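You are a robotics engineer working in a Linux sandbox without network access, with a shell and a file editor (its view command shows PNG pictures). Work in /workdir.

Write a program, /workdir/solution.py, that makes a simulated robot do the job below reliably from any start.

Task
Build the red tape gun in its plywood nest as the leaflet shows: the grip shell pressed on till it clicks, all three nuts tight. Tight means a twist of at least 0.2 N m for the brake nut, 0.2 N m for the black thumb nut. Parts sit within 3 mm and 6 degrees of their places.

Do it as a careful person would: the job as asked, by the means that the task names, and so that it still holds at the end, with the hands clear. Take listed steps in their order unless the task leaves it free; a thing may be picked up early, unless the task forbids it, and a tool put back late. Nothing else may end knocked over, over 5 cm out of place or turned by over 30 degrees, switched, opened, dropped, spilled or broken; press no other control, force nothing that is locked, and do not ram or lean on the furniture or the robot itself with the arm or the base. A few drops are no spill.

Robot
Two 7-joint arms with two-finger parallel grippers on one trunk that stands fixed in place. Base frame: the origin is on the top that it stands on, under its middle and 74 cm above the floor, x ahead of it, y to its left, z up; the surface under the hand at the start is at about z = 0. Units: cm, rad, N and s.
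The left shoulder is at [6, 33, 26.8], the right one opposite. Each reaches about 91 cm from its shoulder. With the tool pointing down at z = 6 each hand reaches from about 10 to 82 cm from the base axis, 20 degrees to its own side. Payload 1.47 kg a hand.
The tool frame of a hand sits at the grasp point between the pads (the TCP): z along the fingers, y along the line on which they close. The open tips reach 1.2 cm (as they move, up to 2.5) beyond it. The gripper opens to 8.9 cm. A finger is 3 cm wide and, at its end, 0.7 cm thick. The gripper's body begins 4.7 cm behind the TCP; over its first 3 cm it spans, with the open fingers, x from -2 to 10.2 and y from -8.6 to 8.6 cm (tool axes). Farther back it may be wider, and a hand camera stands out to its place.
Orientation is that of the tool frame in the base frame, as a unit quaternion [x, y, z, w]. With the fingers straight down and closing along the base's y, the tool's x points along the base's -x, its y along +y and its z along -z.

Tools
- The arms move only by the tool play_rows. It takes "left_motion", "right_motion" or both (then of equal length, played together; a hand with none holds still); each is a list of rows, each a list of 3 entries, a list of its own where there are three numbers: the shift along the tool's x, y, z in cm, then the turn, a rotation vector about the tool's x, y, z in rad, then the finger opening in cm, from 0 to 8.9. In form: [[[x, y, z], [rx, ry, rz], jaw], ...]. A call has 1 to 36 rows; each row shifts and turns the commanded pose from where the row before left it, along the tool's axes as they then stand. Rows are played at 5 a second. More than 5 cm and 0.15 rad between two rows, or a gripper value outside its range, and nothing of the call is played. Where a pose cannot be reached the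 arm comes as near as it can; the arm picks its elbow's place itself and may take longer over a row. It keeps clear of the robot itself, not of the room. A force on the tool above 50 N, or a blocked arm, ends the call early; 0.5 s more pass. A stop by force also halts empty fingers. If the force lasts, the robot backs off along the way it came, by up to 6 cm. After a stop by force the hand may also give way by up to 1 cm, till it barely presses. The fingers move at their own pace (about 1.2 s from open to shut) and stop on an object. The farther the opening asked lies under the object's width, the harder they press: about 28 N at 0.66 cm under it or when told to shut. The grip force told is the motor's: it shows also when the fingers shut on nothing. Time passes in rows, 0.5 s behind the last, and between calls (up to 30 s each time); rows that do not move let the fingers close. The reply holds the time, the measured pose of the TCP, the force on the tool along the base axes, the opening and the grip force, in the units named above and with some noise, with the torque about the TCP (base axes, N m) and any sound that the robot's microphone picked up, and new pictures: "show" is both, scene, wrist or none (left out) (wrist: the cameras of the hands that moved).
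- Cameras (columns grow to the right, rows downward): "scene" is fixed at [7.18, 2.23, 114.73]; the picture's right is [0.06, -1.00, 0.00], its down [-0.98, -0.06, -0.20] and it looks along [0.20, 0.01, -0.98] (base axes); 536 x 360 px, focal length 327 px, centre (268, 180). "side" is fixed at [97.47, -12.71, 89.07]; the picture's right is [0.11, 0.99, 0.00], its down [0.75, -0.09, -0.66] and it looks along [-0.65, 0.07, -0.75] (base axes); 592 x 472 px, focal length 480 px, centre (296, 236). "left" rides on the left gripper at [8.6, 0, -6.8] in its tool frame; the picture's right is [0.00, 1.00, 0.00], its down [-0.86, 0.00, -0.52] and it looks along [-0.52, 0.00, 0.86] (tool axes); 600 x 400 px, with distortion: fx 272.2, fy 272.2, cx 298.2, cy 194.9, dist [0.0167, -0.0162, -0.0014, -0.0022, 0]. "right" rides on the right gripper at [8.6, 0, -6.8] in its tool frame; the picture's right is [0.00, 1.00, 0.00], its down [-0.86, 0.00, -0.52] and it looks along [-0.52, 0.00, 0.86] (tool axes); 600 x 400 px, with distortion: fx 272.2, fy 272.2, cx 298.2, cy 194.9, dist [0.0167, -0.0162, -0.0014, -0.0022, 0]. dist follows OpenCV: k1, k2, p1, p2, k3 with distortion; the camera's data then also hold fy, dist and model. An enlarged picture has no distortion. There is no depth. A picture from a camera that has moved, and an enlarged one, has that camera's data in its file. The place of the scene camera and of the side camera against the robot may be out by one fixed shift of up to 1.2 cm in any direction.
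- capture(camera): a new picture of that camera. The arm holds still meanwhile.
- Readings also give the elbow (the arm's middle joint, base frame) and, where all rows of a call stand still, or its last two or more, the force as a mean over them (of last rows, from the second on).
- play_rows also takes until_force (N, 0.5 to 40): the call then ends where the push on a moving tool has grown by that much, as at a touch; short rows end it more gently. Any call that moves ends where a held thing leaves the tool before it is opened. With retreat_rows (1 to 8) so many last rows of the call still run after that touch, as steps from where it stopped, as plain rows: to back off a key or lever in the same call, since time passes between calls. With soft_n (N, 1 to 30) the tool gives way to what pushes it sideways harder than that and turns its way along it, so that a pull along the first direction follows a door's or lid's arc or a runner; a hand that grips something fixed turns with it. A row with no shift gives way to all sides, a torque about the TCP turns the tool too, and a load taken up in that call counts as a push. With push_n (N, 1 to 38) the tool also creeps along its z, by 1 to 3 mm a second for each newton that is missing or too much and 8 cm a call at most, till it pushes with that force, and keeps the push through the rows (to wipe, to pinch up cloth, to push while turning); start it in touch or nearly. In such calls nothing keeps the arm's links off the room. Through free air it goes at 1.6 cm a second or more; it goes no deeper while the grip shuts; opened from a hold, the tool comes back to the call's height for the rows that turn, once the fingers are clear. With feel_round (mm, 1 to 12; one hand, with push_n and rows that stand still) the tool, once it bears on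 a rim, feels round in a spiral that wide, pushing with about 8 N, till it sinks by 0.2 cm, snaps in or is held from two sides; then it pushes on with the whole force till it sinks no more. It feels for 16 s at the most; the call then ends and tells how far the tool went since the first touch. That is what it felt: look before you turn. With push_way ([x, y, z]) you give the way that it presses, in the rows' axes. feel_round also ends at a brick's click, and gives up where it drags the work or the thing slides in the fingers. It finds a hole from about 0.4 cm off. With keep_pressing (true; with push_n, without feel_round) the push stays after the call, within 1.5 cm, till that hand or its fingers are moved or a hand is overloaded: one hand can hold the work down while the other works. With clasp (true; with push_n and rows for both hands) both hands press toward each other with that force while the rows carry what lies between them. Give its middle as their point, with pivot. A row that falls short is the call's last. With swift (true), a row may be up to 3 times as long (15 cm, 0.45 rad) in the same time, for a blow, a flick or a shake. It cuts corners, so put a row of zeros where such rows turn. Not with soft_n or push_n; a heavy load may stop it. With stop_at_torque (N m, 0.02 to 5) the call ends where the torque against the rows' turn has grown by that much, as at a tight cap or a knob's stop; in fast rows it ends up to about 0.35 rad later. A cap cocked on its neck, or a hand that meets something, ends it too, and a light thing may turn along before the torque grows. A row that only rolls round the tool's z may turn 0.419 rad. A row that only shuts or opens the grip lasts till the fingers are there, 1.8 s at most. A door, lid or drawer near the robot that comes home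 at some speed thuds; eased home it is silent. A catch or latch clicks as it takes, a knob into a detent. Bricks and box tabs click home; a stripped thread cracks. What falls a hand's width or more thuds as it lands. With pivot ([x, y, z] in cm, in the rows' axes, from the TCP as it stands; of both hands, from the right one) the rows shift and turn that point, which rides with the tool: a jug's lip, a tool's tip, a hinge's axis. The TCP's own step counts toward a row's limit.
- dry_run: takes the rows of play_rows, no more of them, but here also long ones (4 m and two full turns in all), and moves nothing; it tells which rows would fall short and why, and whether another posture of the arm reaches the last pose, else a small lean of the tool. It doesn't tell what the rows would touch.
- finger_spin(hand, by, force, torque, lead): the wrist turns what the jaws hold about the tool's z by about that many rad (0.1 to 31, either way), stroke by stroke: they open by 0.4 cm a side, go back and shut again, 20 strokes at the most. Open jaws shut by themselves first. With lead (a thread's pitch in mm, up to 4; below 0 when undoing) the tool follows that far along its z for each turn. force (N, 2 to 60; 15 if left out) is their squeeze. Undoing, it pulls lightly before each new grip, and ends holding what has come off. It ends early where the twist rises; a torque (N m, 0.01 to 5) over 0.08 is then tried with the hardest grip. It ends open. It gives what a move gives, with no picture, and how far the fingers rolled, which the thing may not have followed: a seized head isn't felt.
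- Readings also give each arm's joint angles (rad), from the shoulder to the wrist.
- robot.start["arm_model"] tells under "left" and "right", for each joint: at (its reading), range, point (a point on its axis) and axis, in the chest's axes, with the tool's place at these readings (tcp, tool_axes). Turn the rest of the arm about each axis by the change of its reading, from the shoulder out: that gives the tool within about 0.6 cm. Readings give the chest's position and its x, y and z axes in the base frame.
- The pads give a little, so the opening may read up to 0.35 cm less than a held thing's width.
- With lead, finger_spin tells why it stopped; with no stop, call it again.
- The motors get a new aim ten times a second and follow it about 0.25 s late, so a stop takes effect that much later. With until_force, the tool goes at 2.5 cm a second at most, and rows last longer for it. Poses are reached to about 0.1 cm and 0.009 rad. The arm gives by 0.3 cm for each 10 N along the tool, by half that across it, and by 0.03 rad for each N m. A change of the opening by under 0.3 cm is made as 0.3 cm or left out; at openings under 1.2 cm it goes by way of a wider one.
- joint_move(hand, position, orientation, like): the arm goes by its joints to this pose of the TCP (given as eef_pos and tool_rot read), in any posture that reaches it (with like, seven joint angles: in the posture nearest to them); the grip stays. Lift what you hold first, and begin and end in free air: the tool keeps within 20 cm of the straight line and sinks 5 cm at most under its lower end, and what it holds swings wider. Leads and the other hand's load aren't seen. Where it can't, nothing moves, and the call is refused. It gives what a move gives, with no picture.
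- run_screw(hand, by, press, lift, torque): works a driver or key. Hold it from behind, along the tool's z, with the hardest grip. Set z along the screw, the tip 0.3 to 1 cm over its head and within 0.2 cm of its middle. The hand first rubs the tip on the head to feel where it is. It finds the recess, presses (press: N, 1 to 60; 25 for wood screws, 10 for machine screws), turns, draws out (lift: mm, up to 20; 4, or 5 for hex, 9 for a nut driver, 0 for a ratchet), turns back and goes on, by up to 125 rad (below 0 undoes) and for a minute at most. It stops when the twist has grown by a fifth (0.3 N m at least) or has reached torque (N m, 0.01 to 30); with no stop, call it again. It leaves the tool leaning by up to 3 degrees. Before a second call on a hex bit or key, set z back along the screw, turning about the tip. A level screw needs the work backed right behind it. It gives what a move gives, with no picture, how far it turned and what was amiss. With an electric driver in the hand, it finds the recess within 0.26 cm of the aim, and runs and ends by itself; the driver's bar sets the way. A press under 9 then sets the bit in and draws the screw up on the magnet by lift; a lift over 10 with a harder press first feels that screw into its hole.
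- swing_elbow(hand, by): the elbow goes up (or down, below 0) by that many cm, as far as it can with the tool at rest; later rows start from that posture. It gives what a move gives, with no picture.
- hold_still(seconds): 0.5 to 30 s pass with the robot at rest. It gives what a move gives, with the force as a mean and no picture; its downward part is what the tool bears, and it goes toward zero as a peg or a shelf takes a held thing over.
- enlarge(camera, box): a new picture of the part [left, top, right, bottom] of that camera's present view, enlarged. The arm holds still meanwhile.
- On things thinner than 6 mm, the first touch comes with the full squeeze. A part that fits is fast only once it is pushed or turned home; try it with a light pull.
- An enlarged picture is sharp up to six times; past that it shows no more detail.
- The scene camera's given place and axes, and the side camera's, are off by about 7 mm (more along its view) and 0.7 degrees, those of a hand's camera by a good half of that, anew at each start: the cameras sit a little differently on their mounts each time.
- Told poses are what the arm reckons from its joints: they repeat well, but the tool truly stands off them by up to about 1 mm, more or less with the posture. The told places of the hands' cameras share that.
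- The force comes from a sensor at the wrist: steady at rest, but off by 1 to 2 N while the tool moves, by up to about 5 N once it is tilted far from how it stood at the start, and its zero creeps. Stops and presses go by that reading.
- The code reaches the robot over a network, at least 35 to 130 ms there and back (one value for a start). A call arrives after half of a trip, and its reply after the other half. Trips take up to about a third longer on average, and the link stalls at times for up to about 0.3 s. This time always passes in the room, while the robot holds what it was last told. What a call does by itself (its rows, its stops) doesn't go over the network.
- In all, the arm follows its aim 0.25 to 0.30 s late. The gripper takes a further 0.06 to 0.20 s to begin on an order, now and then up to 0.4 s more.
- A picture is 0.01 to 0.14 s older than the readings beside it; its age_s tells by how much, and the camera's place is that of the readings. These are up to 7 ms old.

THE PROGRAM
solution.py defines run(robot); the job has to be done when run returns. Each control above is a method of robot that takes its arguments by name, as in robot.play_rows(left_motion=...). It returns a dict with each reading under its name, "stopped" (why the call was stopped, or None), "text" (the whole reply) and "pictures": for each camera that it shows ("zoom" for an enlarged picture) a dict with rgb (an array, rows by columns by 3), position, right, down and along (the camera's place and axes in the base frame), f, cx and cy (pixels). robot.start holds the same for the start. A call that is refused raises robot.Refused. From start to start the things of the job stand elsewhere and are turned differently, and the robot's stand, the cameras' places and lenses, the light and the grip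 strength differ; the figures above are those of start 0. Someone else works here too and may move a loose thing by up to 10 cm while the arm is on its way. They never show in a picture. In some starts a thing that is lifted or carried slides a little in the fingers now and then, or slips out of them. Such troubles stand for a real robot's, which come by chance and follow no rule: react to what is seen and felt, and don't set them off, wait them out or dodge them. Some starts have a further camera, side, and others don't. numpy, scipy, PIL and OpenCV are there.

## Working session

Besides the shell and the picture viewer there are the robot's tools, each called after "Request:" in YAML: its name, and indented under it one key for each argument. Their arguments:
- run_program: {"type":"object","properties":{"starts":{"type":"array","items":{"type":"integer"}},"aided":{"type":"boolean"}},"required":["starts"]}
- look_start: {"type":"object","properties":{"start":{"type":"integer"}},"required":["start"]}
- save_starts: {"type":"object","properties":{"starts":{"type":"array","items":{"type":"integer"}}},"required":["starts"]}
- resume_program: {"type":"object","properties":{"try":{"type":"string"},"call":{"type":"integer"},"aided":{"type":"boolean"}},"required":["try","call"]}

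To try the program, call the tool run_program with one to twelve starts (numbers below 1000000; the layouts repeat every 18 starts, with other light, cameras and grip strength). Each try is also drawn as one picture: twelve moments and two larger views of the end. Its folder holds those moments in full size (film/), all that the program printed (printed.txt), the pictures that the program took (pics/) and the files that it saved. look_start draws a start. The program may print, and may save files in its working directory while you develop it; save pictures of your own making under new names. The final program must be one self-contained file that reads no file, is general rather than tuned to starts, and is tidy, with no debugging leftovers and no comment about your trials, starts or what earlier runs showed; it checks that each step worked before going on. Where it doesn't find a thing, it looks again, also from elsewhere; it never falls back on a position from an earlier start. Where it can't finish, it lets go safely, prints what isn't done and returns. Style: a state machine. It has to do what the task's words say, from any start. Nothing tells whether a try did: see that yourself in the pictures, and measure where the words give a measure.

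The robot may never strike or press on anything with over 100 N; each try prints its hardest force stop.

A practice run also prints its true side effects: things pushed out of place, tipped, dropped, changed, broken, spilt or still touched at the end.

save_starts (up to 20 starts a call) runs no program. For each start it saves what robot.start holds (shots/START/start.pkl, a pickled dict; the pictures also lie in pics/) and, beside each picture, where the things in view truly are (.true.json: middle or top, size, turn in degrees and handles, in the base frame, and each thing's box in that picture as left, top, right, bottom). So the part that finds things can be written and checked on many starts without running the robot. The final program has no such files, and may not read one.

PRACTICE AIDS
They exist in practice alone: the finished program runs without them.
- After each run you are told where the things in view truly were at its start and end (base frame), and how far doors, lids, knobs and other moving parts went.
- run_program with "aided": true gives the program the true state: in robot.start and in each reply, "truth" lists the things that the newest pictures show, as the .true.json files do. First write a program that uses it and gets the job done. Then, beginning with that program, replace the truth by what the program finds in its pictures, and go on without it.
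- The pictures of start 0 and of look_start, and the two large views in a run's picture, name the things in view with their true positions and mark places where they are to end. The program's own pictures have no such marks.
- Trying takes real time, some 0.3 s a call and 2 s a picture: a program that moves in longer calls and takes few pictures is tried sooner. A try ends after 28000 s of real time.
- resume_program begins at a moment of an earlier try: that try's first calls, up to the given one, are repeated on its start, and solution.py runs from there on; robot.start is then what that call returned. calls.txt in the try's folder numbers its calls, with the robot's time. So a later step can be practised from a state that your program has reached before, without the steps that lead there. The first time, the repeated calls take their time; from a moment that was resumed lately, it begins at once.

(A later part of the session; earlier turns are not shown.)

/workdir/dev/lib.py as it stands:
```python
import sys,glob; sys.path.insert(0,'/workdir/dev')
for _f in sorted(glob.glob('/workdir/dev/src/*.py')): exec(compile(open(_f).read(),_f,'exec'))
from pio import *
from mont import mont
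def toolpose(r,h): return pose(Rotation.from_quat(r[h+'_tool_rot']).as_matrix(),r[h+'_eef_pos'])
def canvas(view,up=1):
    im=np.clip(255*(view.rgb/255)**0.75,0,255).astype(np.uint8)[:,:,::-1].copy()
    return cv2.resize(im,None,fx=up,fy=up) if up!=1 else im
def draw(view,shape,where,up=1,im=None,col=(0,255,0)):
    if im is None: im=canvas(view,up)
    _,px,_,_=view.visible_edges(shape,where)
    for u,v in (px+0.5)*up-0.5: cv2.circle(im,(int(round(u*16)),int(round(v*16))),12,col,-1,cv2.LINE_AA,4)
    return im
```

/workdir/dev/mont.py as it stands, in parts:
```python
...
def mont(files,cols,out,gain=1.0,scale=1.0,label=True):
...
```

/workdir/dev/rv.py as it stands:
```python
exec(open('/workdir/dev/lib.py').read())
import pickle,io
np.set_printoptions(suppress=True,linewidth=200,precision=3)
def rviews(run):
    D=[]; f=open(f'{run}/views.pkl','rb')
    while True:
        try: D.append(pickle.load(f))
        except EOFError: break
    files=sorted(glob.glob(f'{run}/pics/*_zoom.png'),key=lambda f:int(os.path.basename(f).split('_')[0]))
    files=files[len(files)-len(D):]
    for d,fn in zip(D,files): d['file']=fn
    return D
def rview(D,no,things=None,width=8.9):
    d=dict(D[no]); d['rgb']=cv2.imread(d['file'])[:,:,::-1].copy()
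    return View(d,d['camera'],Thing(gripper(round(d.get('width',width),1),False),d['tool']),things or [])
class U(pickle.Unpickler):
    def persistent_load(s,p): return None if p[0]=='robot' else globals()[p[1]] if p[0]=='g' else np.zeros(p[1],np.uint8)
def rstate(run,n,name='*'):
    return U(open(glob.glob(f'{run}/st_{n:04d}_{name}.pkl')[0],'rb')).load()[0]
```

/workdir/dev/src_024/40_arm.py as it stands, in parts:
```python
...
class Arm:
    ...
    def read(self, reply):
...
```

```bash
cd /workdir; F='^Trouble\|   fit \|\] recover\|\] locate\|\] let_go\|\] next_part\|\] lower\|\] engage\|press\|   search\|\] approach\|\] grasp\|\] carry\|\] align\|\] inspect\|SOUND\|\] seek\|\] set_down'; sed -n '/843 t=1963/,$p' runs/025_start5/out.txt | grep -v "$F" | cut -c1-190 | head -40; echo ======; sed -n '/choose_part grip shell/,$p' runs/025_start2/out.txt | grep -v "$F\|   mv.*w=[0-9.]* \(TOUCH\)\?$\|the held thing left the tool$\|confirm.* 0.0 False" | cut -c1-190 | head -150
```

```text
   confirm spacer sleeve [24.4 -6.   0.7] 0.77 (array([24.4, -5.9,  0.6]), array([-0.1,  1. , -0. ])) v233 3s
   SEEK spacer sleeve believed (array([24.4, -5.9,  0.6]), array([-0.1,  1. , -0. ])) truth [([44.2, 8.5, 3.6], 0), ([24.4, -5.9, 0.6], 90)]
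   pick right w=1.30 tilt=-1.57 aside=0.00 overlap=2.42 tcp=[23.4 -7.2  2.6] -> set_down
   mv r to z=4.23 err=[-0.03  0.04 -0.05] rot=[-0.004  0.001  0.003] F=[-0.6  0.2 -0.2] w=1.2 
   mv r to z=2.63 err=[ 0.03  0.02 -0.02] rot=[-0.002  0.001  0.002] F=[-0.4  0.8  1.1] w=1.2 
   mv r to z=9.59 err=[-0.03  0.01 -0.02] rot=[-0.001 -0.002  0.002] F=[-0.3  0.4 -0.2] w=2.04 
   confirm spacer sleeve [14.1  9.8  0.6] 0.85 (array([14.1,  9.8,  0.7]), array([-0.46,  0.89,  0.  ])) v242 3s
   SEEK spacer sleeve believed (array([14.1,  9.8,  0.7]), array([-0.46,  0.89,  0.  ])) truth [([44.2, 8.5, 3.6], 0), ([14.0, 9.8, 0.6], 90)]
   pick right w=1.30 tilt=-0.77 aside=0.00 overlap=0.70 tcp=[15.1  7.3  3. ] -> set_down
   mv r to z=6.78 err=[-0.01 -0.06 -0.06] rot=[ 0.    -0.001  0.003] F=[0.  0.1 0.1] w=1.2 
   mv r to z=5.18 err=[ 0.07 -0.04  0.13] rot=[0.001 0.001 0.003] F=[ 0.  -0.4  2.7] w=1.2 
   mv r to z=12.19 err=[ 0.   -0.01 -0.03] rot=[0. 0. 0.] F=[ 0.   0.  -0.2] w=2.04 
   confirm spacer sleeve [17.1  6.8  2.6] 0.83 (array([17.1,  6.7,  2.6]), array([ 0., -0.,  1.])) v251 2s
   SEEK spacer sleeve believed (array([17.1,  6.7,  2.6]), array([ 0., -0.,  1.])) truth [([44.2, 8.5, 3.6], 0), ([17.1, 6.8, 2.6], 0)]
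   pick right w=1.30 tilt=0.00 aside=0.00 overlap=1.92 tcp=[17.1  6.7  5.7] -> carry
   mv r to z=12.92 err=[-0.03 -0.02  0.06] rot=[-0.001  0.    -0.001] F=[-0.3  0.3 -0.1] w=1.28 
   mv r to z=6.96 err=[-0.    0.01  0.02] rot=[-0.001  0.    -0.001] F=[-0.5  0.1 -0.2] w=1.28 
[961 t=2232.7 cpu=756] choose_part spacer sleeve
   pick right w=1.30 tilt=0.00 aside=0.00 overlap=1.92 tcp=[44.2  8.5  6.6] -> carry
DROP spacer sleeve carry 6 16 [ 45.  -10.6  16.3]
   mv r to z=15.70 err=[ 5.31 15.63  0.59] rot=[ 0.001 -0.005  0.258] F=[-0.4  0.5  0. ] w=0.0 the held thing left the tool
TROUBLE spacer sleeve carry the right arm was stopped on its way: the held thing left the tool
   confirm spacer sleeve [53.1 -6.   2.6] 0.51 (array([52.1, -6.2,  0.7]), array([-0.24,  0.97,  0.01])) v268 2s
   SEEK spacer sleeve believed (array([52.1, -6.2,  0.7]), array([-0.24,  0.97,  0.01])) truth [([49.6, -5.4, 0.6], 90), ([37.9, -16.5, 3.8], 0)]
   pick right w=1.30 tilt=-0.77 aside=0.00 overlap=0.80 tcp=[49.5 -5.4  3. ] -> set_down
   confirm spacer sleeve [ 36.9 -16.5   2.6] 0.0 False v276 2s
   confirm spacer sleeve [46.2 -4.   2.6] 0.0 False v279 3s
   confirm spacer sleeve [47.4 -6.4  2.6] 0.75 (array([49.5, -5.4,  0.7]), array([0.05, 1.  , 0.  ])) v282 4s
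   SEEK spacer sleeve believed (array([49.5, -5.4,  0.7]), array([0.05, 1.  , 0.  ])) truth [([49.6, -5.4, 0.6], 90), ([37.9, -16.5, 3.8], 0)]
   pick right w=1.30 tilt=-0.77 aside=1.00 overlap=0.76 tcp=[47.6 -4.8  3. ] -> set_down
   mv r to z=6.56 err=[0.02 0.08 0.14] rot=[ 0.002  0.002 -0.003] F=[-0.4  0.3 -0.4] w=1.2 
   mv r to z=4.96 err=[0.   0.09 0.1 ] rot=[ 0.002  0.002 -0.003] F=[-0.4  0.4 -0.1] w=1.2 
   mv r to z=12.07 err=[0.06 0.04 0.05] rot=[0. 0. 0.] F=[-0.4  0.3 -0.4] w=2.04 
   confirm spacer sleeve [14.   9.9  2.6] 0.82 (array([14. ,  9.9,  2.6]), array([-0.,  0.,  1.])) v291 2s
   SEEK spacer sleeve believed (array([14. ,  9.9,  2.6]), array([-0.,  0.,  1.])) truth []
   pick right w=1.30 tilt=-0.00 aside=0.00 overlap=1.92 tcp=[14.   9.9  5.7] -> carry
   mv r to z=12.85 err=[-0.05  0.02 -0.07] rot=[ 0.     0.003 -0.003] F=[-0.7  0.6  0.1] w=1.28 
   mv r to z=6.85 err=[0.02 0.02 0.  ] rot=[-0.001 -0.    -0.002] F=[-0.5  0.4  0.7] w=1.28 
[1100 t=2498.2 cpu=804] choose_part side plate
======
[282 t=510.8 cpu=64] choose_part grip shell
   pick right w=3.40 tilt=-0.60 aside=0.00 overlap=0.70 tcp=[ 42.8 -39.9   3. ] -> set_down
   mv r to z=4.57 err=[14.7  -5.46  8.83] rot=[-0.001 -0.002 -0.679] F=[ 0.4  0.6 -0.2] w=0.0 stopped in row 21 (right hand): the held thing left the tool; the commanded pose is now the meas
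TROUBLE grip shell set_down the right arm was stopped on its way: stopped in row 21 (right hand): the held thing left the tool; the comman
   confirm grip shell [36.6 -2.8  2.3] 0.73 (array([36.4, -2.8,  2.3]), array([-0.02,  0.  , -1.  ])) v91 8s
   SEEK grip shell believed (array([36.4, -2.8,  2.3]), array([-0.02,  0.  , -1.  ])) truth [([36.4, -2.8, 2.2], 179)]
   pick right w=3.40 tilt=-2.82 aside=0.00 overlap=1.02 tcp=[36.6 -3.4  4.5] -> set_down
   confirm grip shell [ 58.5 -42.5   0.8] 0.78 (array([ 58.4, -42.4,   0.9]), array([-0.  , -0.02, -1.  ])) v100 4s
   SEEK grip shell believed (array([ 58.4, -42.4,   0.9]), array([-0.  , -0.02, -1.  ])) truth [([58.4, -42.4, 0.9], 180)]
   pick right w=3.40 tilt=-2.14 aside=0.50 overlap=1.38 tcp=[ 57.5 -41.5   2.8] -> set_down
TROUBLE grip shell set_down there is no free spot for the grip shell
   confirm grip shell [ 55.4 -37.5   0.9] 0.62 (array([ 55.4, -37.5,   0.9]), array([0., 0., 1.])) v110 5s
   SEEK grip shell believed (array([ 55.4, -37.5,   0.9]), array([0., 0., 1.])) truth [([55.4, -37.5, 0.9], 0)]
   pick right w=3.40 tilt=0.00 aside=0.00 overlap=1.12 tcp=[ 55.4 -37.5   2.9] -> carry
DROP grip shell carry 14 36 [ 33.4 -21.1  17.9]
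   confirm grip shell [ 34.5 -24.3   2.3] 0.66 (array([ 34.6, -24.4,   1.7]), array([-0.13, -0.1 ,  0.99])) v118 4s
   SEEK grip shell believed (array([ 34.6, -24.4,   1.7]), array([-0.13, -0.1 ,  0.99])) truth [([34.6, -24.4, 1.7], 10)]
   pick right w=3.40 tilt=-0.13 aside=0.00 overlap=1.12 tcp=[ 34.5 -24.5   3.7] -> carry
[445 t=822.9 cpu=133] snap grip shell
[459 t=842.8 cpu=133] choose_part tape wiper
   pick left w=1.10 tilt=0.00 aside=0.00 overlap=1.92 tcp=[38.3 21.6  6.5] -> carry
DROP tape wiper carry 12 19 [42.8 -1.  15.8]
   confirm tape wiper [47.1  5.   1.8] 0.74 (array([47. ,  5. ,  1.5]), array([-0.41, -0.91,  0.  ])) v137 12s
   SEEK tape wiper believed (array([47. ,  5. ,  1.5]), array([-0.41, -0.91,  0.  ])) truth [([47.0, 5.0, 1.6], 90)]
   pick left w=5.00 tilt=2.72 aside=0.00 overlap=1.04 tcp=[45.2  5.1  4.1] -> set_down
   confirm tape wiper [42.9 15.5  1.7] 0.77 (array([42.8, 15.6,  1.8]), array([-0.17, -0.99,  0.  ])) v146 11s
   SEEK tape wiper believed (array([42.8, 15.6,  1.8]), array([-0.17, -0.99,  0.  ])) truth [([42.9, 15.6, 1.9], 90)]
   pick left w=6.80 tilt=-0.77 aside=0.00 overlap=1.32 tcp=[41.4 15.9  3.3] -> set_down
   confirm tape wiper [14.1 -6.3  2.6] 0.74 (array([14. , -6.3,  2.5]), array([-0.,  0.,  1.])) v155 6s
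   SEEK tape wiper believed (array([14. , -6.3,  2.5]), array([-0.,  0.,  1.])) truth [([13.9, -6.3, 2.5], 0)]
   pick left w=1.10 tilt=0.00 aside=0.00 overlap=1.92 tcp=[13.3 -4.5  5.5] -> carry
[588 t=1180.7 cpu=351] choose_part tape guide
   pick left w=1.10 tilt=0.00 aside=0.00 overlap=1.92 tcp=[48.  45.   5.5] -> carry
DROP tape guide carry 5 21 [50.4 31.2 18. ]
   confirm tape guide [50.6 46.   0.6] 0.67 (array([50.6, 46.1,  0.5]), array([0.31, 0.95, 0.  ])) v175 5s
   SEEK tape guide believed (array([50.6, 46.1,  0.5]), array([0.31, 0.95, 0.  ])) truth [([50.6, 46.1, 0.4], 90)]
   pick left w=5.00 tilt=-2.83 aside=0.00 overlap=1.02 tcp=[51.2 45.7  2.7] -> set_down
   confirm tape guide [40.4 22.5  1.1] 0.73 (array([40.4, 22.5,  1. ]), array([ 0.08,  1.  , -0.  ])) v187 9s
   SEEK tape guide believed (array([40.4, 22.5,  1. ]), array([ 0.08,  1.  , -0.  ])) truth [([40.4, 22.5, 0.9], 90)]
   pick left w=5.00 tilt=-0.08 aside=0.00 overlap=1.02 tcp=[40.4 23.1  3.4] -> set_down
   confirm tape guide [ 29.6 -10.5   2.5] 0.46 (array([ 29.6, -10.6,   2.6]), array([ 0.28, -0.95,  0.09])) v223 9s
   confirm tape guide [31.3 23.8  1. ] 0.27 (array([29.9, 25.6,  3.8]), array([ 0.01,  0.01, -1.  ])) v226 10s
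   confirm tape guide [ 32.8 -10.8   2.5] 0.7 (array([ 29.5, -11.6,   1.2]), array([-0.03,  1.  , -0.  ])) v229 9s
   SEEK tape guide believed (array([ 29.5, -11.6,   1.2]), array([-0.03,  1.  , -0.  ])) truth [([29.5, -11.5, 1.2], 90)]
   pick right w=5.00 tilt=3.11 aside=0.00 overlap=0.78 tcp=[ 29.5 -11.1   3.8] -> set_down
   confirm tape guide [45.8 23.5  1.1] 0.36 (array([45.9, 22.2,  1.3]), array([-0.02,  1.  , -0.03])) v241 7s
   confirm tape guide [44.8 17.7  2.5] 0.26 (array([45.2, 18.9,  1.3]), array([-0.01,  1.  ,  0.01])) v244 8s
   confirm tape guide [42.   2.9  2.5] 0.55 (array([43. ,  4.6,  1.3]), array([-0.16, -0.99, -0.02])) v247 9s
   SEEK tape guide believed (array([43. ,  4.6,  1.3]), array([-0.16, -0.99, -0.02])) truth [([45.1, 13.9, 1.2], 90)]
TROUBLE tape guide approach no hand can take the tape guide
   confirm tape guide [42.4 -7.4  3.9] 0.34 (array([42. , -5.8,  3.9]), array([-0., -0.,  1.])) v253 13s
   confirm tape guide [44.8 10.8  2.5] 0.53 (array([44.1, 13.9,  2.6]), array([ 0.06, -1.  , -0.01])) v259 11s
   SEEK tape guide believed (array([44.1, 13.9,  2.6]), array([ 0.06, -1.  , -0.01])) truth [([45.1, 13.9, 1.2], 90)]
   pick left w=4.54 tilt=1.28 aside=0.00 overlap=0.74 tcp=[44.2 12.5  4.4] -> set_down
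   confirm tape guide [40.5 -4.5  3.9] 0.34 (array([41.9, -5.9,  3.9]), array([0., 0., 1.])) v267 12s
   confirm tape guide [45.  11.3  2.5] 0.48 (array([44.2, 13.9,  2.9]), array([ 0.19, -0.98, -0.01])) v276 10s
   SEEK tape guide believed (array([44.2, 13.9,  2.9]), array([ 0.19, -0.98, -0.01])) truth [([45.1, 13.9, 1.2], 90)]
   pick left w=4.54 tilt=1.28 aside=0.00 overlap=0.76 tcp=[44.5 12.5  4.6] -> set_down
   confirm tape guide [31.4 28.5  3.4] 0.23 (array([29.6, 26.5,  3.9]), array([ 0.08, -0.08,  0.99])) v284 11s
   confirm tape guide [45.1 13.9  2.6] 0.54 (array([45.1, 13.9,  2.5]), array([-0.01, -1.  , -0.  ])) v287 9s
   SEEK tape guide believed (array([45.1, 13.9,  2.5]), array([-0.01, -1.  , -0.  ])) truth [([45.1, 13.9, 1.2], 90)]
   pick left w=4.54 tilt=-0.78 aside=0.00 overlap=0.56 tcp=[45.2 15.7  4.2] -> set_down
TROUBLE tape guide grasp the tape guide is not between the fingers
   confirm tape guide [31.2 28.5  3.4] 0.26 (array([29.8, 26.1,  3.7]), array([-0.03, -0.06, -1.  ])) v295 9s
   confirm tape guide [41.8 -1.5  2.5] 0.28 (array([41.1, -1.2,  1.6]), array([0.34, 0.92, 0.19])) v298 15s
   confirm tape guide [45.9 23.6  1. ] 0.39 (array([46.9, 23.5,  1.8]), array([ 0.29, -0.95, -0.07])) v301 10s
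   confirm tape guide [32.1 23.7  1.4] 0.26 (array([30.8, 23.8,  1.2]), array([-0.06, -1.  , -0.01])) v304 12s
   confirm tape guide [45.3 11.3  2.5] 0.56 (array([45.7, 13.8,  2.5]), array([-0.02, -1.  , -0.01])) v310 11s
   SEEK tape guide believed (array([45.7, 13.8,  2.5]), array([-0.02, -1.  , -0.01])) truth [([45.6, 13.8, 1.2], 90)]
   pick left w=4.54 tilt=-0.78 aside=0.00 overlap=0.52 tcp=[45.8 15.6  4.2] -> set_down
   confirm tape guide [45.7 13.8  1.4] 0.58 (array([45.7, 13.8,  2.5]), array([-0.03, -1.  ,  0.  ])) v318 10s
   SEEK tape guide believed (array([45.7, 13.8,  2.5]), array([-0.03, -1.  ,  0.  ])) truth [([45.6, 13.8, 1.2], 90)]
   pick left w=4.54 tilt=-0.77 aside=0.00 overlap=0.60 tcp=[45.8 15.6  4.2] -> set_down
   confirm tape guide [30.6 25.7  2.5] 0.26 (array([31. , 28.3,  3.7]), array([-0.  ,  0.01, -1.  ])) v326 12s
   confirm tape guide [45.7 13.8  1.5] 0.62 (array([44.6, 13.9,  2.6]), array([ 0.01, -1.  ,  0.01])) v329 10s
   SEEK tape guide believed (array([44.6, 13.9,  2.6]), array([ 0.01, -1.  ,  0.01])) truth [([45.6, 13.8, 1.2], 90)]
   pick left w=4.81 tilt=-0.76 aside=0.00 overlap=2.44 tcp=[44.7 12.1  3.6] -> set_down
   confirm tape guide [32.  28.5  3.4] 0.25 (array([29.8, 26.4,  3.6]), array([-0.02,  0.06,  1.  ])) v337 12s
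   confirm tape guide [41.5 -1.7  2.5] 0.29 (array([41.3, -4.2,  3.8]), array([-0., -0.,  1.])) v340 11s
   confirm tape guide [45.8 22.6  1.1] 0.39 (array([47. , 23.5,  1.7]), array([ 0.3 , -0.95,  0.03])) v343 9s
   confirm tape guide [29.9 26.2  3.4] 0.23 (array([31.1, 28.4,  3.7]), array([-0.01, -0.  , -1.  ])) v346 10s
   confirm tape guide [35.5 23.8  0.9] 0.21 (array([33.8, 24.1,  1.9]), array([ 0.15, -0.97, -0.21])) v349 8s
   confirm tape guide [45.2 11.2  2.5] 0.58 (array([44.6, 13.9,  2.6]), array([ 0.01, -1.  ,  0.  ])) v355 10s
   SEEK tape guide believed (array([44.6, 13.9,  2.6]), array([ 0.01, -1.  ,  0.  ])) truth [([45.6, 13.8, 1.2], 90)]
   pick left w=4.81 tilt=-0.77 aside=0.00 overlap=2.42 tcp=[44.7 12.1  3.6] -> set_down
   confirm tape guide [40.5 -4.5  3.9] 0.33 (array([41.8, -5.8,  3.9]), array([0., 0., 1.])) v362 11s
   confirm tape guide [45.8 22.7  1.1] 0.29 (array([46.6, 23.5,  1.5]), array([0.16, 0.98, 0.15])) v368 10s
   confirm tape guide [31.8 23.7  1.2] 0.28 (array([31. , 23.8,  1.3]), array([-0.05, -1.  , -0.03])) v371 12s
   confirm tape guide [45.2 17.7  2.5] 0.19 (array([44.1, 18.5,  1.5]), array([-0.2 , -0.98, -0.09])) v374 11s
   confirm tape guide [45.2 11.3  2.5] 0.59 (array([44.6, 13.9,  2.5]), array([ 0.01, -1.  ,  0.  ])) v377 11s
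   SEEK tape guide believed (array([44.6, 13.9,  2.5]), array([ 0.01, -1.  ,  0.  ])) truth [([45.6, 13.8, 1.2], 90)]
   pick left w=4.81 tilt=-0.77 aside=0.00 overlap=2.34 tcp=[44.7 12.1  3.7] -> set_down
   confirm tape guide [31.8 28.4  3.4] 0.23 (array([33.3, 26. ,  3.6]), array([-0.06,  0.  , -1.  ])) v384 12s
   confirm tape guide [45.8 22.7  1.1] 0.35 (array([45.2, 23.5,  1.2]), array([ 0.01, -1.  , -0.02])) v387 8s
   confirm tape guide [33.  23.8  1.2] 0.25 (array([31.3, 23.8,  1.2]), array([-0.05, -1.  , -0.01])) v390 8s
   confirm tape guide [45.2 17.7  2.5] 0.17 (array([44.6, 18.8,  1.9]), array([-0.04, -0.95, -0.32])) v393 8s
   confirm tape guide [45.2 11.3  2.5] 0.51 (array([44.6, 13.9,  2.5]), array([ 0.08, -1.  ,  0.01])) v396 8s
   SEEK tape guide believed (array([44.6, 13.9,  2.5]), array([ 0.08, -1.  ,  0.01])) truth [([45.6, 13.8, 1.2], 90)]
   pick left w=4.54 tilt=-0.76 aside=0.00 overlap=0.96 tcp=[44.7 12.1  4.1] -> set_down
   confirm tape guide [39.7 23.3  1.8] 0.24 (array([39. , 23.7,  1.2]), array([-0.02, -1.  ,  0.02])) v403 6s
   confirm tape guide [45.2 11.3  2.5] 0.58 (array([44.6, 13.9,  2.5]), array([ 0.01, -1.  ,  0.  ])) v409 6s
   SEEK tape guide believed (array([44.6, 13.9,  2.5]), array([ 0.01, -1.  ,  0.  ])) truth [([45.6, 13.8, 1.2], 90)]
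[1405 t=3864.4 cpu=2454] give_up tape guide
SKIPPED tape guide
[1405 t=3864.4 cpu=2454] choose_part rubber roller
   pick right w=2.80 tilt=-0.00 aside=0.00 overlap=1.92 tcp=[21.3 17.5  5.5] -> carry
DROP rubber roller grasp 4 6 [21.3 17.5 12.5]
   confirm rubber roller [25.5 18.6  1.4] 0.72 (array([25.5, 18.6,  1.4]), array([0.05, 1.  , 0.  ])) v417 4s
   SEEK rubber roller believed (array([25.5, 18.6,  1.4]), array([0.05, 1.  , 0.  ])) truth [([25.5, 18.6, 1.4], 90)]
   pick right w=2.80 tilt=-0.77 aside=0.00 overlap=1.78 tcp=[23.2 17.4  2.9] -> set_down
   confirm rubber roller [14.   8.8  2.5] 0.68 (array([14. ,  8.8,  2.5]), array([-0., -0.,  1.])) v426 2s
   SEEK rubber roller believed (array([14. ,  8.8,  2.5]), array([-0., -0.,  1.])) truth [([14.0, 8.8, 2.5], 180)]
   pick right w=2.80 tilt=0.00 aside=0.00 overlap=1.92 tcp=[14.   8.8  5.5] -> carry
[1501 t=4066.0 cpu=2501] choose_part spacer sleeve
   pick right w=1.30 tilt=0.30 aside=0.00 overlap=1.96 tcp=[16.6 21.6  5.6] -> set_down
   pick right w=1.30 tilt=0.00 aside=0.00 overlap=1.90 tcp=[14.   8.8  5.7] -> carry
DROP spacer sleeve grasp 4 6 [14.   8.8 12.7]
   confirm spacer sleeve [14.1  8.8  2.6] 0.74 (array([14.1,  8.8,  2.6]), array([0., 0., 1.])) v446 3s
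   SEEK spacer sleeve believed (array([14.1,  8.8,  2.6]), array([0., 0., 1.])) truth [([31.6, 26.6, 3.6], 0), ([14.1, 8.8, 2.6], 0)]
   pick right w=1.30 tilt=-0.00 aside=0.00 overlap=1.92 tcp=[14.1  8.8  5.7] -> carry
[1575 t=4178.0 cpu=2510] choose_part spacer sleeve
   pick left w=1.30 tilt=0.00 aside=0.00 overlap=1.92 tcp=[31.6 26.6  6.7] -> carry
DROP spacer sleeve carry 14 18 [39.6 -6.3 16.2]
   SEEK spacer sleeve believed (array([39.6, -6.3,  2.6]), array([-0., -0.,  1.])) truth [([39.6, 6.3, 2.0], 90), ([37.9, 3.6, 3.8], 0)]
TROUBLE spacer sleeve seek the spacer sleeve was not found again
   mv r to z=18.01 err=[-5.96 -0.45 -0.02] rot=[-0.002 -0.     0.   ] F=[-1.9  1.  -0.2] w=2.48 right hand out of reach, approached as far as the arm can: row 1 (row 1: the arm is stretched;
   SEEK spacer sleeve believed (array([39.6, -6.3,  2.6]), array([-0., -0.,  1.])) truth [([39.6, 6.3, 2.0], 90), ([37.9, 3.6, 3.8], 0)]
TROUBLE spacer sleeve seek the spacer sleeve was not found again
   confirm spacer sleeve [39.4  4.3  2.6] 0.46 (array([39.4,  6.2,  1.6]), array([0.03, 0.96, 0.28])) v550 3s
   mv l to z=17.01 err=[-18.18  36.64  -1.43] rot=[ 0.003  0.003 -2.582] F=[2.7 1.5 0.3] w=2.48 left hand out of reach, approached as far as the arm can: row 1 (row 1: the arm would meet the
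   SEEK spacer sleeve believed (array([39.6, -6.3,  2.6]), array([-0., -0.,  1.])) truth [([39.6, 6.3, 2.0], 90), ([37.9, 3.6, 3.8], 0)]
TROUBLE spacer sleeve seek the spacer sleeve was not found again
   SEEK spacer sleeve believed (array([39.6, -6.3,  2.6]), array([-0., -0.,  1.])) truth [([39.6, 6.3, 2.0], 90), ([37.9, 3.6, 3.8], 0)]
TROUBLE spacer sleeve seek the spacer sleeve was not found again
   SEEK spacer sleeve believed (array([39.6, -6.3,  2.6]), array([-0., -0.,  1.])) truth [([39.6, 6.3, 2.0], 90), ([37.9, 3.6, 3.8], 0)]
TROUBLE spacer sleeve seek the spacer sleeve was not found again
   SEEK spacer sleeve believed (array([39.6, -6.3,  2.6]), array([-0., -0.,  1.])) truth [([39.6, 6.3, 2.0], 90), ([37.9, 3.6, 3.8], 0)]
TROUBLE spacer sleeve seek the spacer sleeve was not found again
   SEEK spacer sleeve believed (array([39.6, -6.3,  2.6]), array([-0., -0.,  1.])) truth [([39.6, 6.3, 2.0], 90), ([37.9, 3.6, 3.8], 0)]
TROUBLE spacer sleeve seek the spacer sleeve was not found again
   SEEK spacer sleeve believed (array([39.6, -6.3,  2.6]), array([-0., -0.,  1.])) truth [([39.6, 6.3, 2.0], 90), ([37.9, 3.6, 3.8], 0)]
TROUBLE spacer sleeve seek the spacer sleeve was not found again
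[2777 t=6504.3 cpu=2939] give_up spacer sleeve
SKIPPED spacer sleeve
[2777 t=6504.3 cpu=2939] choose_part side plate
```

```bash
cd /workdir; F='^Trouble\|   fit \|\] recover\|\] locate\|\] let_go\|\] next_part\|\] lower\|\] engage\|press\|   search\|\] approach\|\] grasp\|\] carry\|\] align\|\] inspect\|SOUND\|\] seek\|\] set_down'; sed -n '/choose_part grip shell/,$p' runs/025_start4/out.txt | grep -v "$F\|   mv\|the held thing left the tool$\|confirm" | sed 's/array//g; s/  */ /g' | cut -c1-150 | uniq -c | head -130; echo; sed -n '/762 t=1599/,$p' runs/025_start10/out.txt | grep -v "confirm\|SEEK\|search" | cut -c1-250 | head -24
```

```text
      1 [221 t=399.8 cpu=41] choose_part grip shell
      1  pick right w=3.40 tilt=0.00 aside=0.00 overlap=1.12 tcp=[ 36.5 -38.4 2.8] -> carry
      1 DROP grip shell carry 18 25 [35.3 5.5 13.3]
      1  SEEK grip shell believed (([35.3, 5.5, 0.8]), ([-0., -0., 1.])) truth [([36.9, -1.0, 4.9], 73)]
      1 TROUBLE grip shell seek the grip shell was not found again
      1  SEEK grip shell believed (([35.3, 5.5, 0.8]), ([-0., -0., 1.])) truth [([36.9, -1.0, 4.9], 73)]
      1 TROUBLE grip shell seek the grip shell was not found again
      1  SEEK grip shell believed (([36.6, -0.6, 3.6]), ([0.39, 0.4 , 0.83])) truth [([36.9, -1.0, 4.9], 73)]
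      1 TROUBLE grip shell approach no hand can take the grip shell
      1  SEEK grip shell believed (([36.6, -0.6, 3.6]), ([0.39, 0.4 , 0.83])) truth [([36.9, -1.0, 4.9], 73)]
      1 TROUBLE grip shell seek the grip shell was not found again
      1  SEEK grip shell believed (([36.6, -0.6, 3.6]), ([0.39, 0.4 , 0.83])) truth [([36.9, -1.0, 4.9], 73)]
      1 TROUBLE grip shell seek the grip shell was not found again
      1  SEEK grip shell believed (([36.6, -0.6, 4.2]), ([ 0.35, -0.5 , -0.79])) truth [([36.9, -1.0, 4.9], 73)]
      1 TROUBLE grip shell approach no hand can take the grip shell
      1  SEEK grip shell believed (([36.6, -0.6, 4.2]), ([ 0.35, -0.5 , -0.79])) truth [([36.9, -1.0, 4.9], 73)]
      1 TROUBLE grip shell seek the grip shell was not found again
      1  SEEK grip shell believed (([36.6, -0.6, 4.2]), ([ 0.35, -0.5 , -0.79])) truth [([36.9, -1.0, 4.9], 73)]
      1 TROUBLE grip shell seek the grip shell was not found again
      1 [1451 t=2827.9 cpu=932] give_up grip shell
      1 SKIPPED grip shell
      1 [1451 t=2827.9 cpu=932] choose_part tape wiper
      1  pick left w=1.10 tilt=-0.00 aside=0.00 overlap=1.92 tcp=[31.4 30.8 6.5] -> carry
      1 DROP tape wiper carry 14 18 [42.6 -5. 14.4]
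      1  SEEK tape wiper believed (([43.2, -6.7, 2.5]), ([-0., -0., 1.])) truth [([43.2, -2.0, 6.2], 14)]
      1 TROUBLE tape wiper seek the tape wiper was not found again
      1  SEEK tape wiper believed (([43.2, -6.7, 2.5]), ([-0., -0., 1.])) truth [([43.2, -2.0, 6.2], 14)]
      1 TROUBLE tape wiper seek the tape wiper was not found again
      1  SEEK tape wiper believed (([43.2, -6.7, 2.5]), ([-0., -0., 1.])) truth [([43.2, -2.0, 6.2], 14)]
      1 TROUBLE tape wiper seek the tape wiper was not found again
      1  SEEK tape wiper believed (([43.2, -6.7, 2.5]), ([-0., -0., 1.])) truth [([43.2, -2.0, 6.2], 14)]
      1 TROUBLE tape wiper seek the tape wiper was not found again
      1  SEEK tape wiper believed (([43.2, -6.7, 2.5]), ([-0., -0., 1.])) truth [([43.2, -2.0, 6.2], 14)]
      1 TROUBLE tape wiper seek the tape wiper was not found again
      1  SEEK tape wiper believed (([43.2, -6.7, 2.5]), ([-0., -0., 1.])) truth [([43.2, -2.0, 6.2], 14)]
      1 TROUBLE tape wiper seek the tape wiper was not found again
      1  SEEK tape wiper believed (([43.2, -6.7, 2.5]), ([-0., -0., 1.])) truth [([43.2, -2.0, 6.2], 14)]
      1 TROUBLE tape wiper seek the tape wiper was not found again
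      1  SEEK tape wiper believed (([43.2, -6.7, 2.5]), ([-0., -0., 1.])) truth [([43.2, -2.0, 6.2], 14)]
      1 TROUBLE tape wiper seek the tape wiper was not found again
      1 [2404 t=5146.6 cpu=2941] give_up tape wiper
      1 SKIPPED tape wiper
      1 [2404 t=5146.6 cpu=2941] choose_part tape guide
      1  pick left w=4.54 tilt=-0.30 aside=0.00 overlap=2.50 tcp=[16.9 45.5 4.5] -> set_down
      1 TROUBLE tape guide grasp the tape guide is not between the fingers
      1  SEEK tape guide believed (([16.9, 44.3, 2.5]), ([-0., -0., 1.])) truth [([16.9, 44.2, 2.5], 0)]
      1  pick left w=1.10 tilt=-0.30 aside=0.00 overlap=1.96 tcp=[16.3 44.4 5.4] -> set_down
      1 TROUBLE tape guide set_down the left arm was stopped on its way: stopped in row 11 (left hand): the held thing left the tool; the commande
      1  SEEK tape guide believed (([27.3, 47.8, 1.2]), ([-0. , -1. , -0.01])) truth [([27.4, 47.8, 1.2], 90)]
      1  pick left w=4.54 tilt=-1.58 aside=0.00 overlap=2.80 tcp=[26.5 47.1 2.5] -> set_down
      1  SEEK tape guide believed (([31.9, 24.5, 2.1]), ([-0., -1., 0.])) truth [([31.9, 24.6, 2.2], 90)]
      1  pick left w=4.54 tilt=-0.77 aside=-0.50 overlap=0.54 tcp=[34.1 24.5 3.8] -> set_down
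      1 TROUBLE tape guide grasp the left arm was stopped on its way: stopped in row 5 (left hand): the held thing left the tool; the commanded
      1  SEEK tape guide believed (([31.9, 23.3, 2.1]), ([ 0., -1., -0.])) truth [([31.9, 23.4, 2.2], 90)]
      1  pick left w=4.54 tilt=-0.77 aside=-1.00 overlap=0.52 tcp=[34.4 23.5 3.8] -> set_down
      1 TROUBLE tape guide grasp the left arm was stopped on its way: stopped in row 4 (left hand): the held thing left the tool; the commanded
      1  SEEK tape guide believed (([31.5, 23.4, 2.1]), ([ 0., -1., -0.])) truth [([31.5, 23.5, 2.2], 90)]
      1  pick left w=4.54 tilt=0.97 aside=1.00 overlap=0.52 tcp=[34. 23.7 3.9] -> set_down
      1 TROUBLE tape guide grasp the left arm was stopped on its way: stopped in row 5 (left hand): the held thing left the tool; the commanded
      1  SEEK tape guide believed (([31. , 23.3, 2.1]), ([ 0., -1., -0.])) truth [([31.0, 23.4, 2.2], 90)]
      1  pick left w=4.54 tilt=1.57 aside=1.00 overlap=1.80 tcp=[33. 23.7 3.5] -> set_down
      1  SEEK tape guide believed (([56. , 32.9, 1.2]), ([-0., -1., 0.])) truth [([56.0, 32.9, 1.2], 90)]
      1  pick left w=4.54 tilt=0.97 aside=0.00 overlap=0.52 tcp=[57.6 33.5 3. ] -> set_down
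      1  pick left w=4.54 tilt=1.27 aside=0.00 overlap=0.78 tcp=[57.3 33.4 2.9] -> set_down
      1  SEEK tape guide believed (([56. , 45.5, 2.5]), ([0., 0., 1.])) truth [([56.0, 45.6, 2.5], 0)]
      1  pick left w=1.10 tilt=0.00 aside=0.00 overlap=1.92 tcp=[56.7 45.1 5.5] -> carry
      1 DROP tape guide carry 13 36 [35.8 29.4 18. ]
      1  SEEK tape guide believed (([29. , 34.6, 2.3]), ([-0.3 , -0.95, 0. ])) truth [([29.0, 34.6, 2.4], 90)]
      1  pick left w=4.91 tilt=-1.57 aside=0.00 overlap=2.80 tcp=[28. 34. 4.5] -> set_down
      1 TROUBLE tape guide grasp the left arm was stopped on its way: left hand out of reach, approached as far as the arm can: row 1 (row 1: t
      1  SEEK tape guide believed (([29. , 34.6, 2.3]), ([-0.3 , -0.95, -0. ])) truth [([29.0, 34.6, 2.4], 90)]
      1  pick left w=4.91 tilt=-1.57 aside=0.50 overlap=2.80 tcp=[28.5 34.2 4.5] -> set_down
      1 TROUBLE tape guide set_down the left arm was stopped on its way: stopped in row 35 (left hand): the held thing left the tool; the commande
      1  SEEK tape guide believed (([34.4, 24.5, 2.1]), ([-0., -1., 0.])) truth [([34.4, 24.5, 2.2], 90)]
      1  pick left w=4.54 tilt=0.97 aside=0.50 overlap=0.50 tcp=[36.5 24.5 3.9] -> set_down
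      1 TROUBLE tape guide grasp the left arm was stopped on its way: stopped in row 6 (left hand): the held thing left the tool; the commanded
      1 [2778 t=6186.9 cpu=3480] give_up tape guide
      1 SKIPPED tape guide
      1 [2782 t=6199.3 cpu=3480] choose_part rubber roller
      1  pick left w=2.80 tilt=0.00 aside=0.00 overlap=1.92 tcp=[30.3 19.4 5.5] -> carry
      1 DROP rubber roller grasp 4 6 [30.4 19.4 12.5]
      1  SEEK rubber roller believed (([26.2, 20.4, 1.4]), ([0.23, 0.97, 0. ])) truth [([26.2, 20.4, 1.4], 90)]
      1  pick right w=2.80 tilt=1.27 aside=0.00 overlap=1.74 tcp=[24.2 20.3 3.5] -> set_down
      1  SEEK rubber roller believed (([ 47. , -38.5, 2.4]), ([0., 0., 1.])) truth [([47.0, -38.5, 2.5], 0)]
      1  pick right w=2.80 tilt=-0.00 aside=0.00 overlap=1.92 tcp=[ 47. -38.5 5.5] -> carry
      1 [2888 t=6406.9 cpu=3522] choose_part spacer sleeve
      1  pick left w=1.30 tilt=-0.00 aside=0.00 overlap=1.92 tcp=[41.5 32.2 6.7] -> carry
      1 DROP spacer sleeve carry 10 18 [42.4 18.6 16.2]
      1  SEEK spacer sleeve believed (([42.4, 15.9, 2. ]), ([0.21, 0.98, 0. ])) truth [([42.4, 15.9, 2.0], 90), ([49.6, 19.9, 2.6], 0)]
      1  pick left w=1.30 tilt=-0.77 aside=0.00 overlap=1.02 tcp=[42.5 18.6 4.2] -> set_down
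      1  SEEK spacer sleeve believed (([56.2, 32.8, 2.6]), ([-0., 0., 1.])) truth []
      1  pick left w=1.30 tilt=0.00 aside=0.00 overlap=1.92 tcp=[56.2 32.8 5.7] -> carry
      1 [2986 t=6616.5 cpu=3574] choose_part spacer sleeve
      1  pick left w=1.30 tilt=0.00 aside=0.00 overlap=1.92 tcp=[49.6 19.9 5.7] -> carry
      1 DROP spacer sleeve carry 6 14 [45.3 3.9 16.3]
      1  SEEK spacer sleeve believed (([47.3, 8.4, 2.6]), ([-0., 0., 1.])) truth [([37.9, 3.6, 3.8], 180), ([47.3, 8.4, 2.6], 0)]
      1  pick left w=1.30 tilt=0.00 aside=0.00 overlap=1.92 tcp=[47.3 8.4 5.7] -> carry
      1 [3049 t=6707.9 cpu=3583] choose_part side plate

[762 t=1599.0 cpu=407] recover grip shell
[765 t=1605.3 cpu=407] seek grip shell
TROUBLE grip shell seek the right arm found no way to its rest
Trouble in seek: the right arm found no way to its rest
[766 t=1610.3 cpu=409] recover grip shell
[769 t=1614.3 cpu=409] seek grip shell
TROUBLE grip shell seek the right arm found no way to its rest
Trouble in seek: the right arm found no way to its rest
[770 t=1620.1 cpu=411] recover grip shell
[773 t=1624.2 cpu=411] seek grip shell
TROUBLE grip shell seek the right arm found no way to its rest
Trouble in seek: the right arm found no way to its rest
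[774 t=1630.0 cpu=412] recover grip shell
[777 t=1634.0 cpu=412] seek grip shell
TROUBLE grip shell seek the right arm found no way to its rest
Trouble in seek: the right arm found no way to its rest
[778 t=1639.8 cpu=414] give_up grip shell
SKIPPED grip shell
[778 t=1639.8 cpu=414] choose_part tape wiper
[778 t=1639.8 cpu=414] approach tape wiper
TROUBLE tape wiper approach the right arm found no way to its rest
Trouble in approach: the right arm found no way to its rest
[779 t=1645.2 cpu=414] recover tape wiper
[782 t=1649.1 cpu=414] seek tape wiper
```

```bash
cd /workdir; grep -n "seek" runs/025_start4/out.txt | grep "^[0-9]*:\[" | sed -n '1p;9p' ; grep -A3 "DROP spacer sleeve carry 14" runs/025_start2/out.txt | cut -c1-100; grep -A8 "DROP spacer sleeve carry 14" runs/025_start2/out.txt | grep "seek"; cat > /tmp/a.py <<'E'
exec(open('/workdir/dev/rv.py').read())
import re
def seeks(run):
    return [(int(m.group(1)),m.group(2)) for m in re.finditer(r'^\[(\d+) t=\S+ cpu=\d+\] seek (.*)$',open(run+'/out.txt').read(),re.M)]
fs=[]
for run,name,k in (('runs/025_start4','grip shell',0),('runs/025_start4','tape wiper',0),('runs/025_start2','spacer sleeve',1)):
    D=rviews(run); n=[s for s in seeks(run) if s[1]==name][k][0]
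    v=[d for d in D if d['state']==n][:3]; print(run,n,[d['no'] for d in v]); fs+=[d['file'] for d in v]
mont(fs,3,'/tmp/m.png',1.4,0.9)
E
python /tmp/a.py
```

```text
42:[237 t=428.1 cpu=42] seek grip shell
170:[1465 t=2850.9 cpu=933] seek tape wiper
DROP spacer sleeve carry 14 18 [39.6 -6.3 16.2]
   mv l to z=15.54 err=[-0.08 -0.03  0.61] rot=[0.002 0.002 0.002] F=[2.7 1.4 0.2] w=0.0 the held th
TROUBLE spacer sleeve carry the left arm was stopped on its way: the held thing left the tool
Trouble in carry: the left arm was stopped on its way: the held thing left the tool
[1591 t=4206.7 cpu=2512] seek spacer sleeve
runs/025_start4 237 [64, 65, 66]
runs/025_start4 1465 [361, 362, 363]
runs/025_start2 1591 [458, 459, 460]
```

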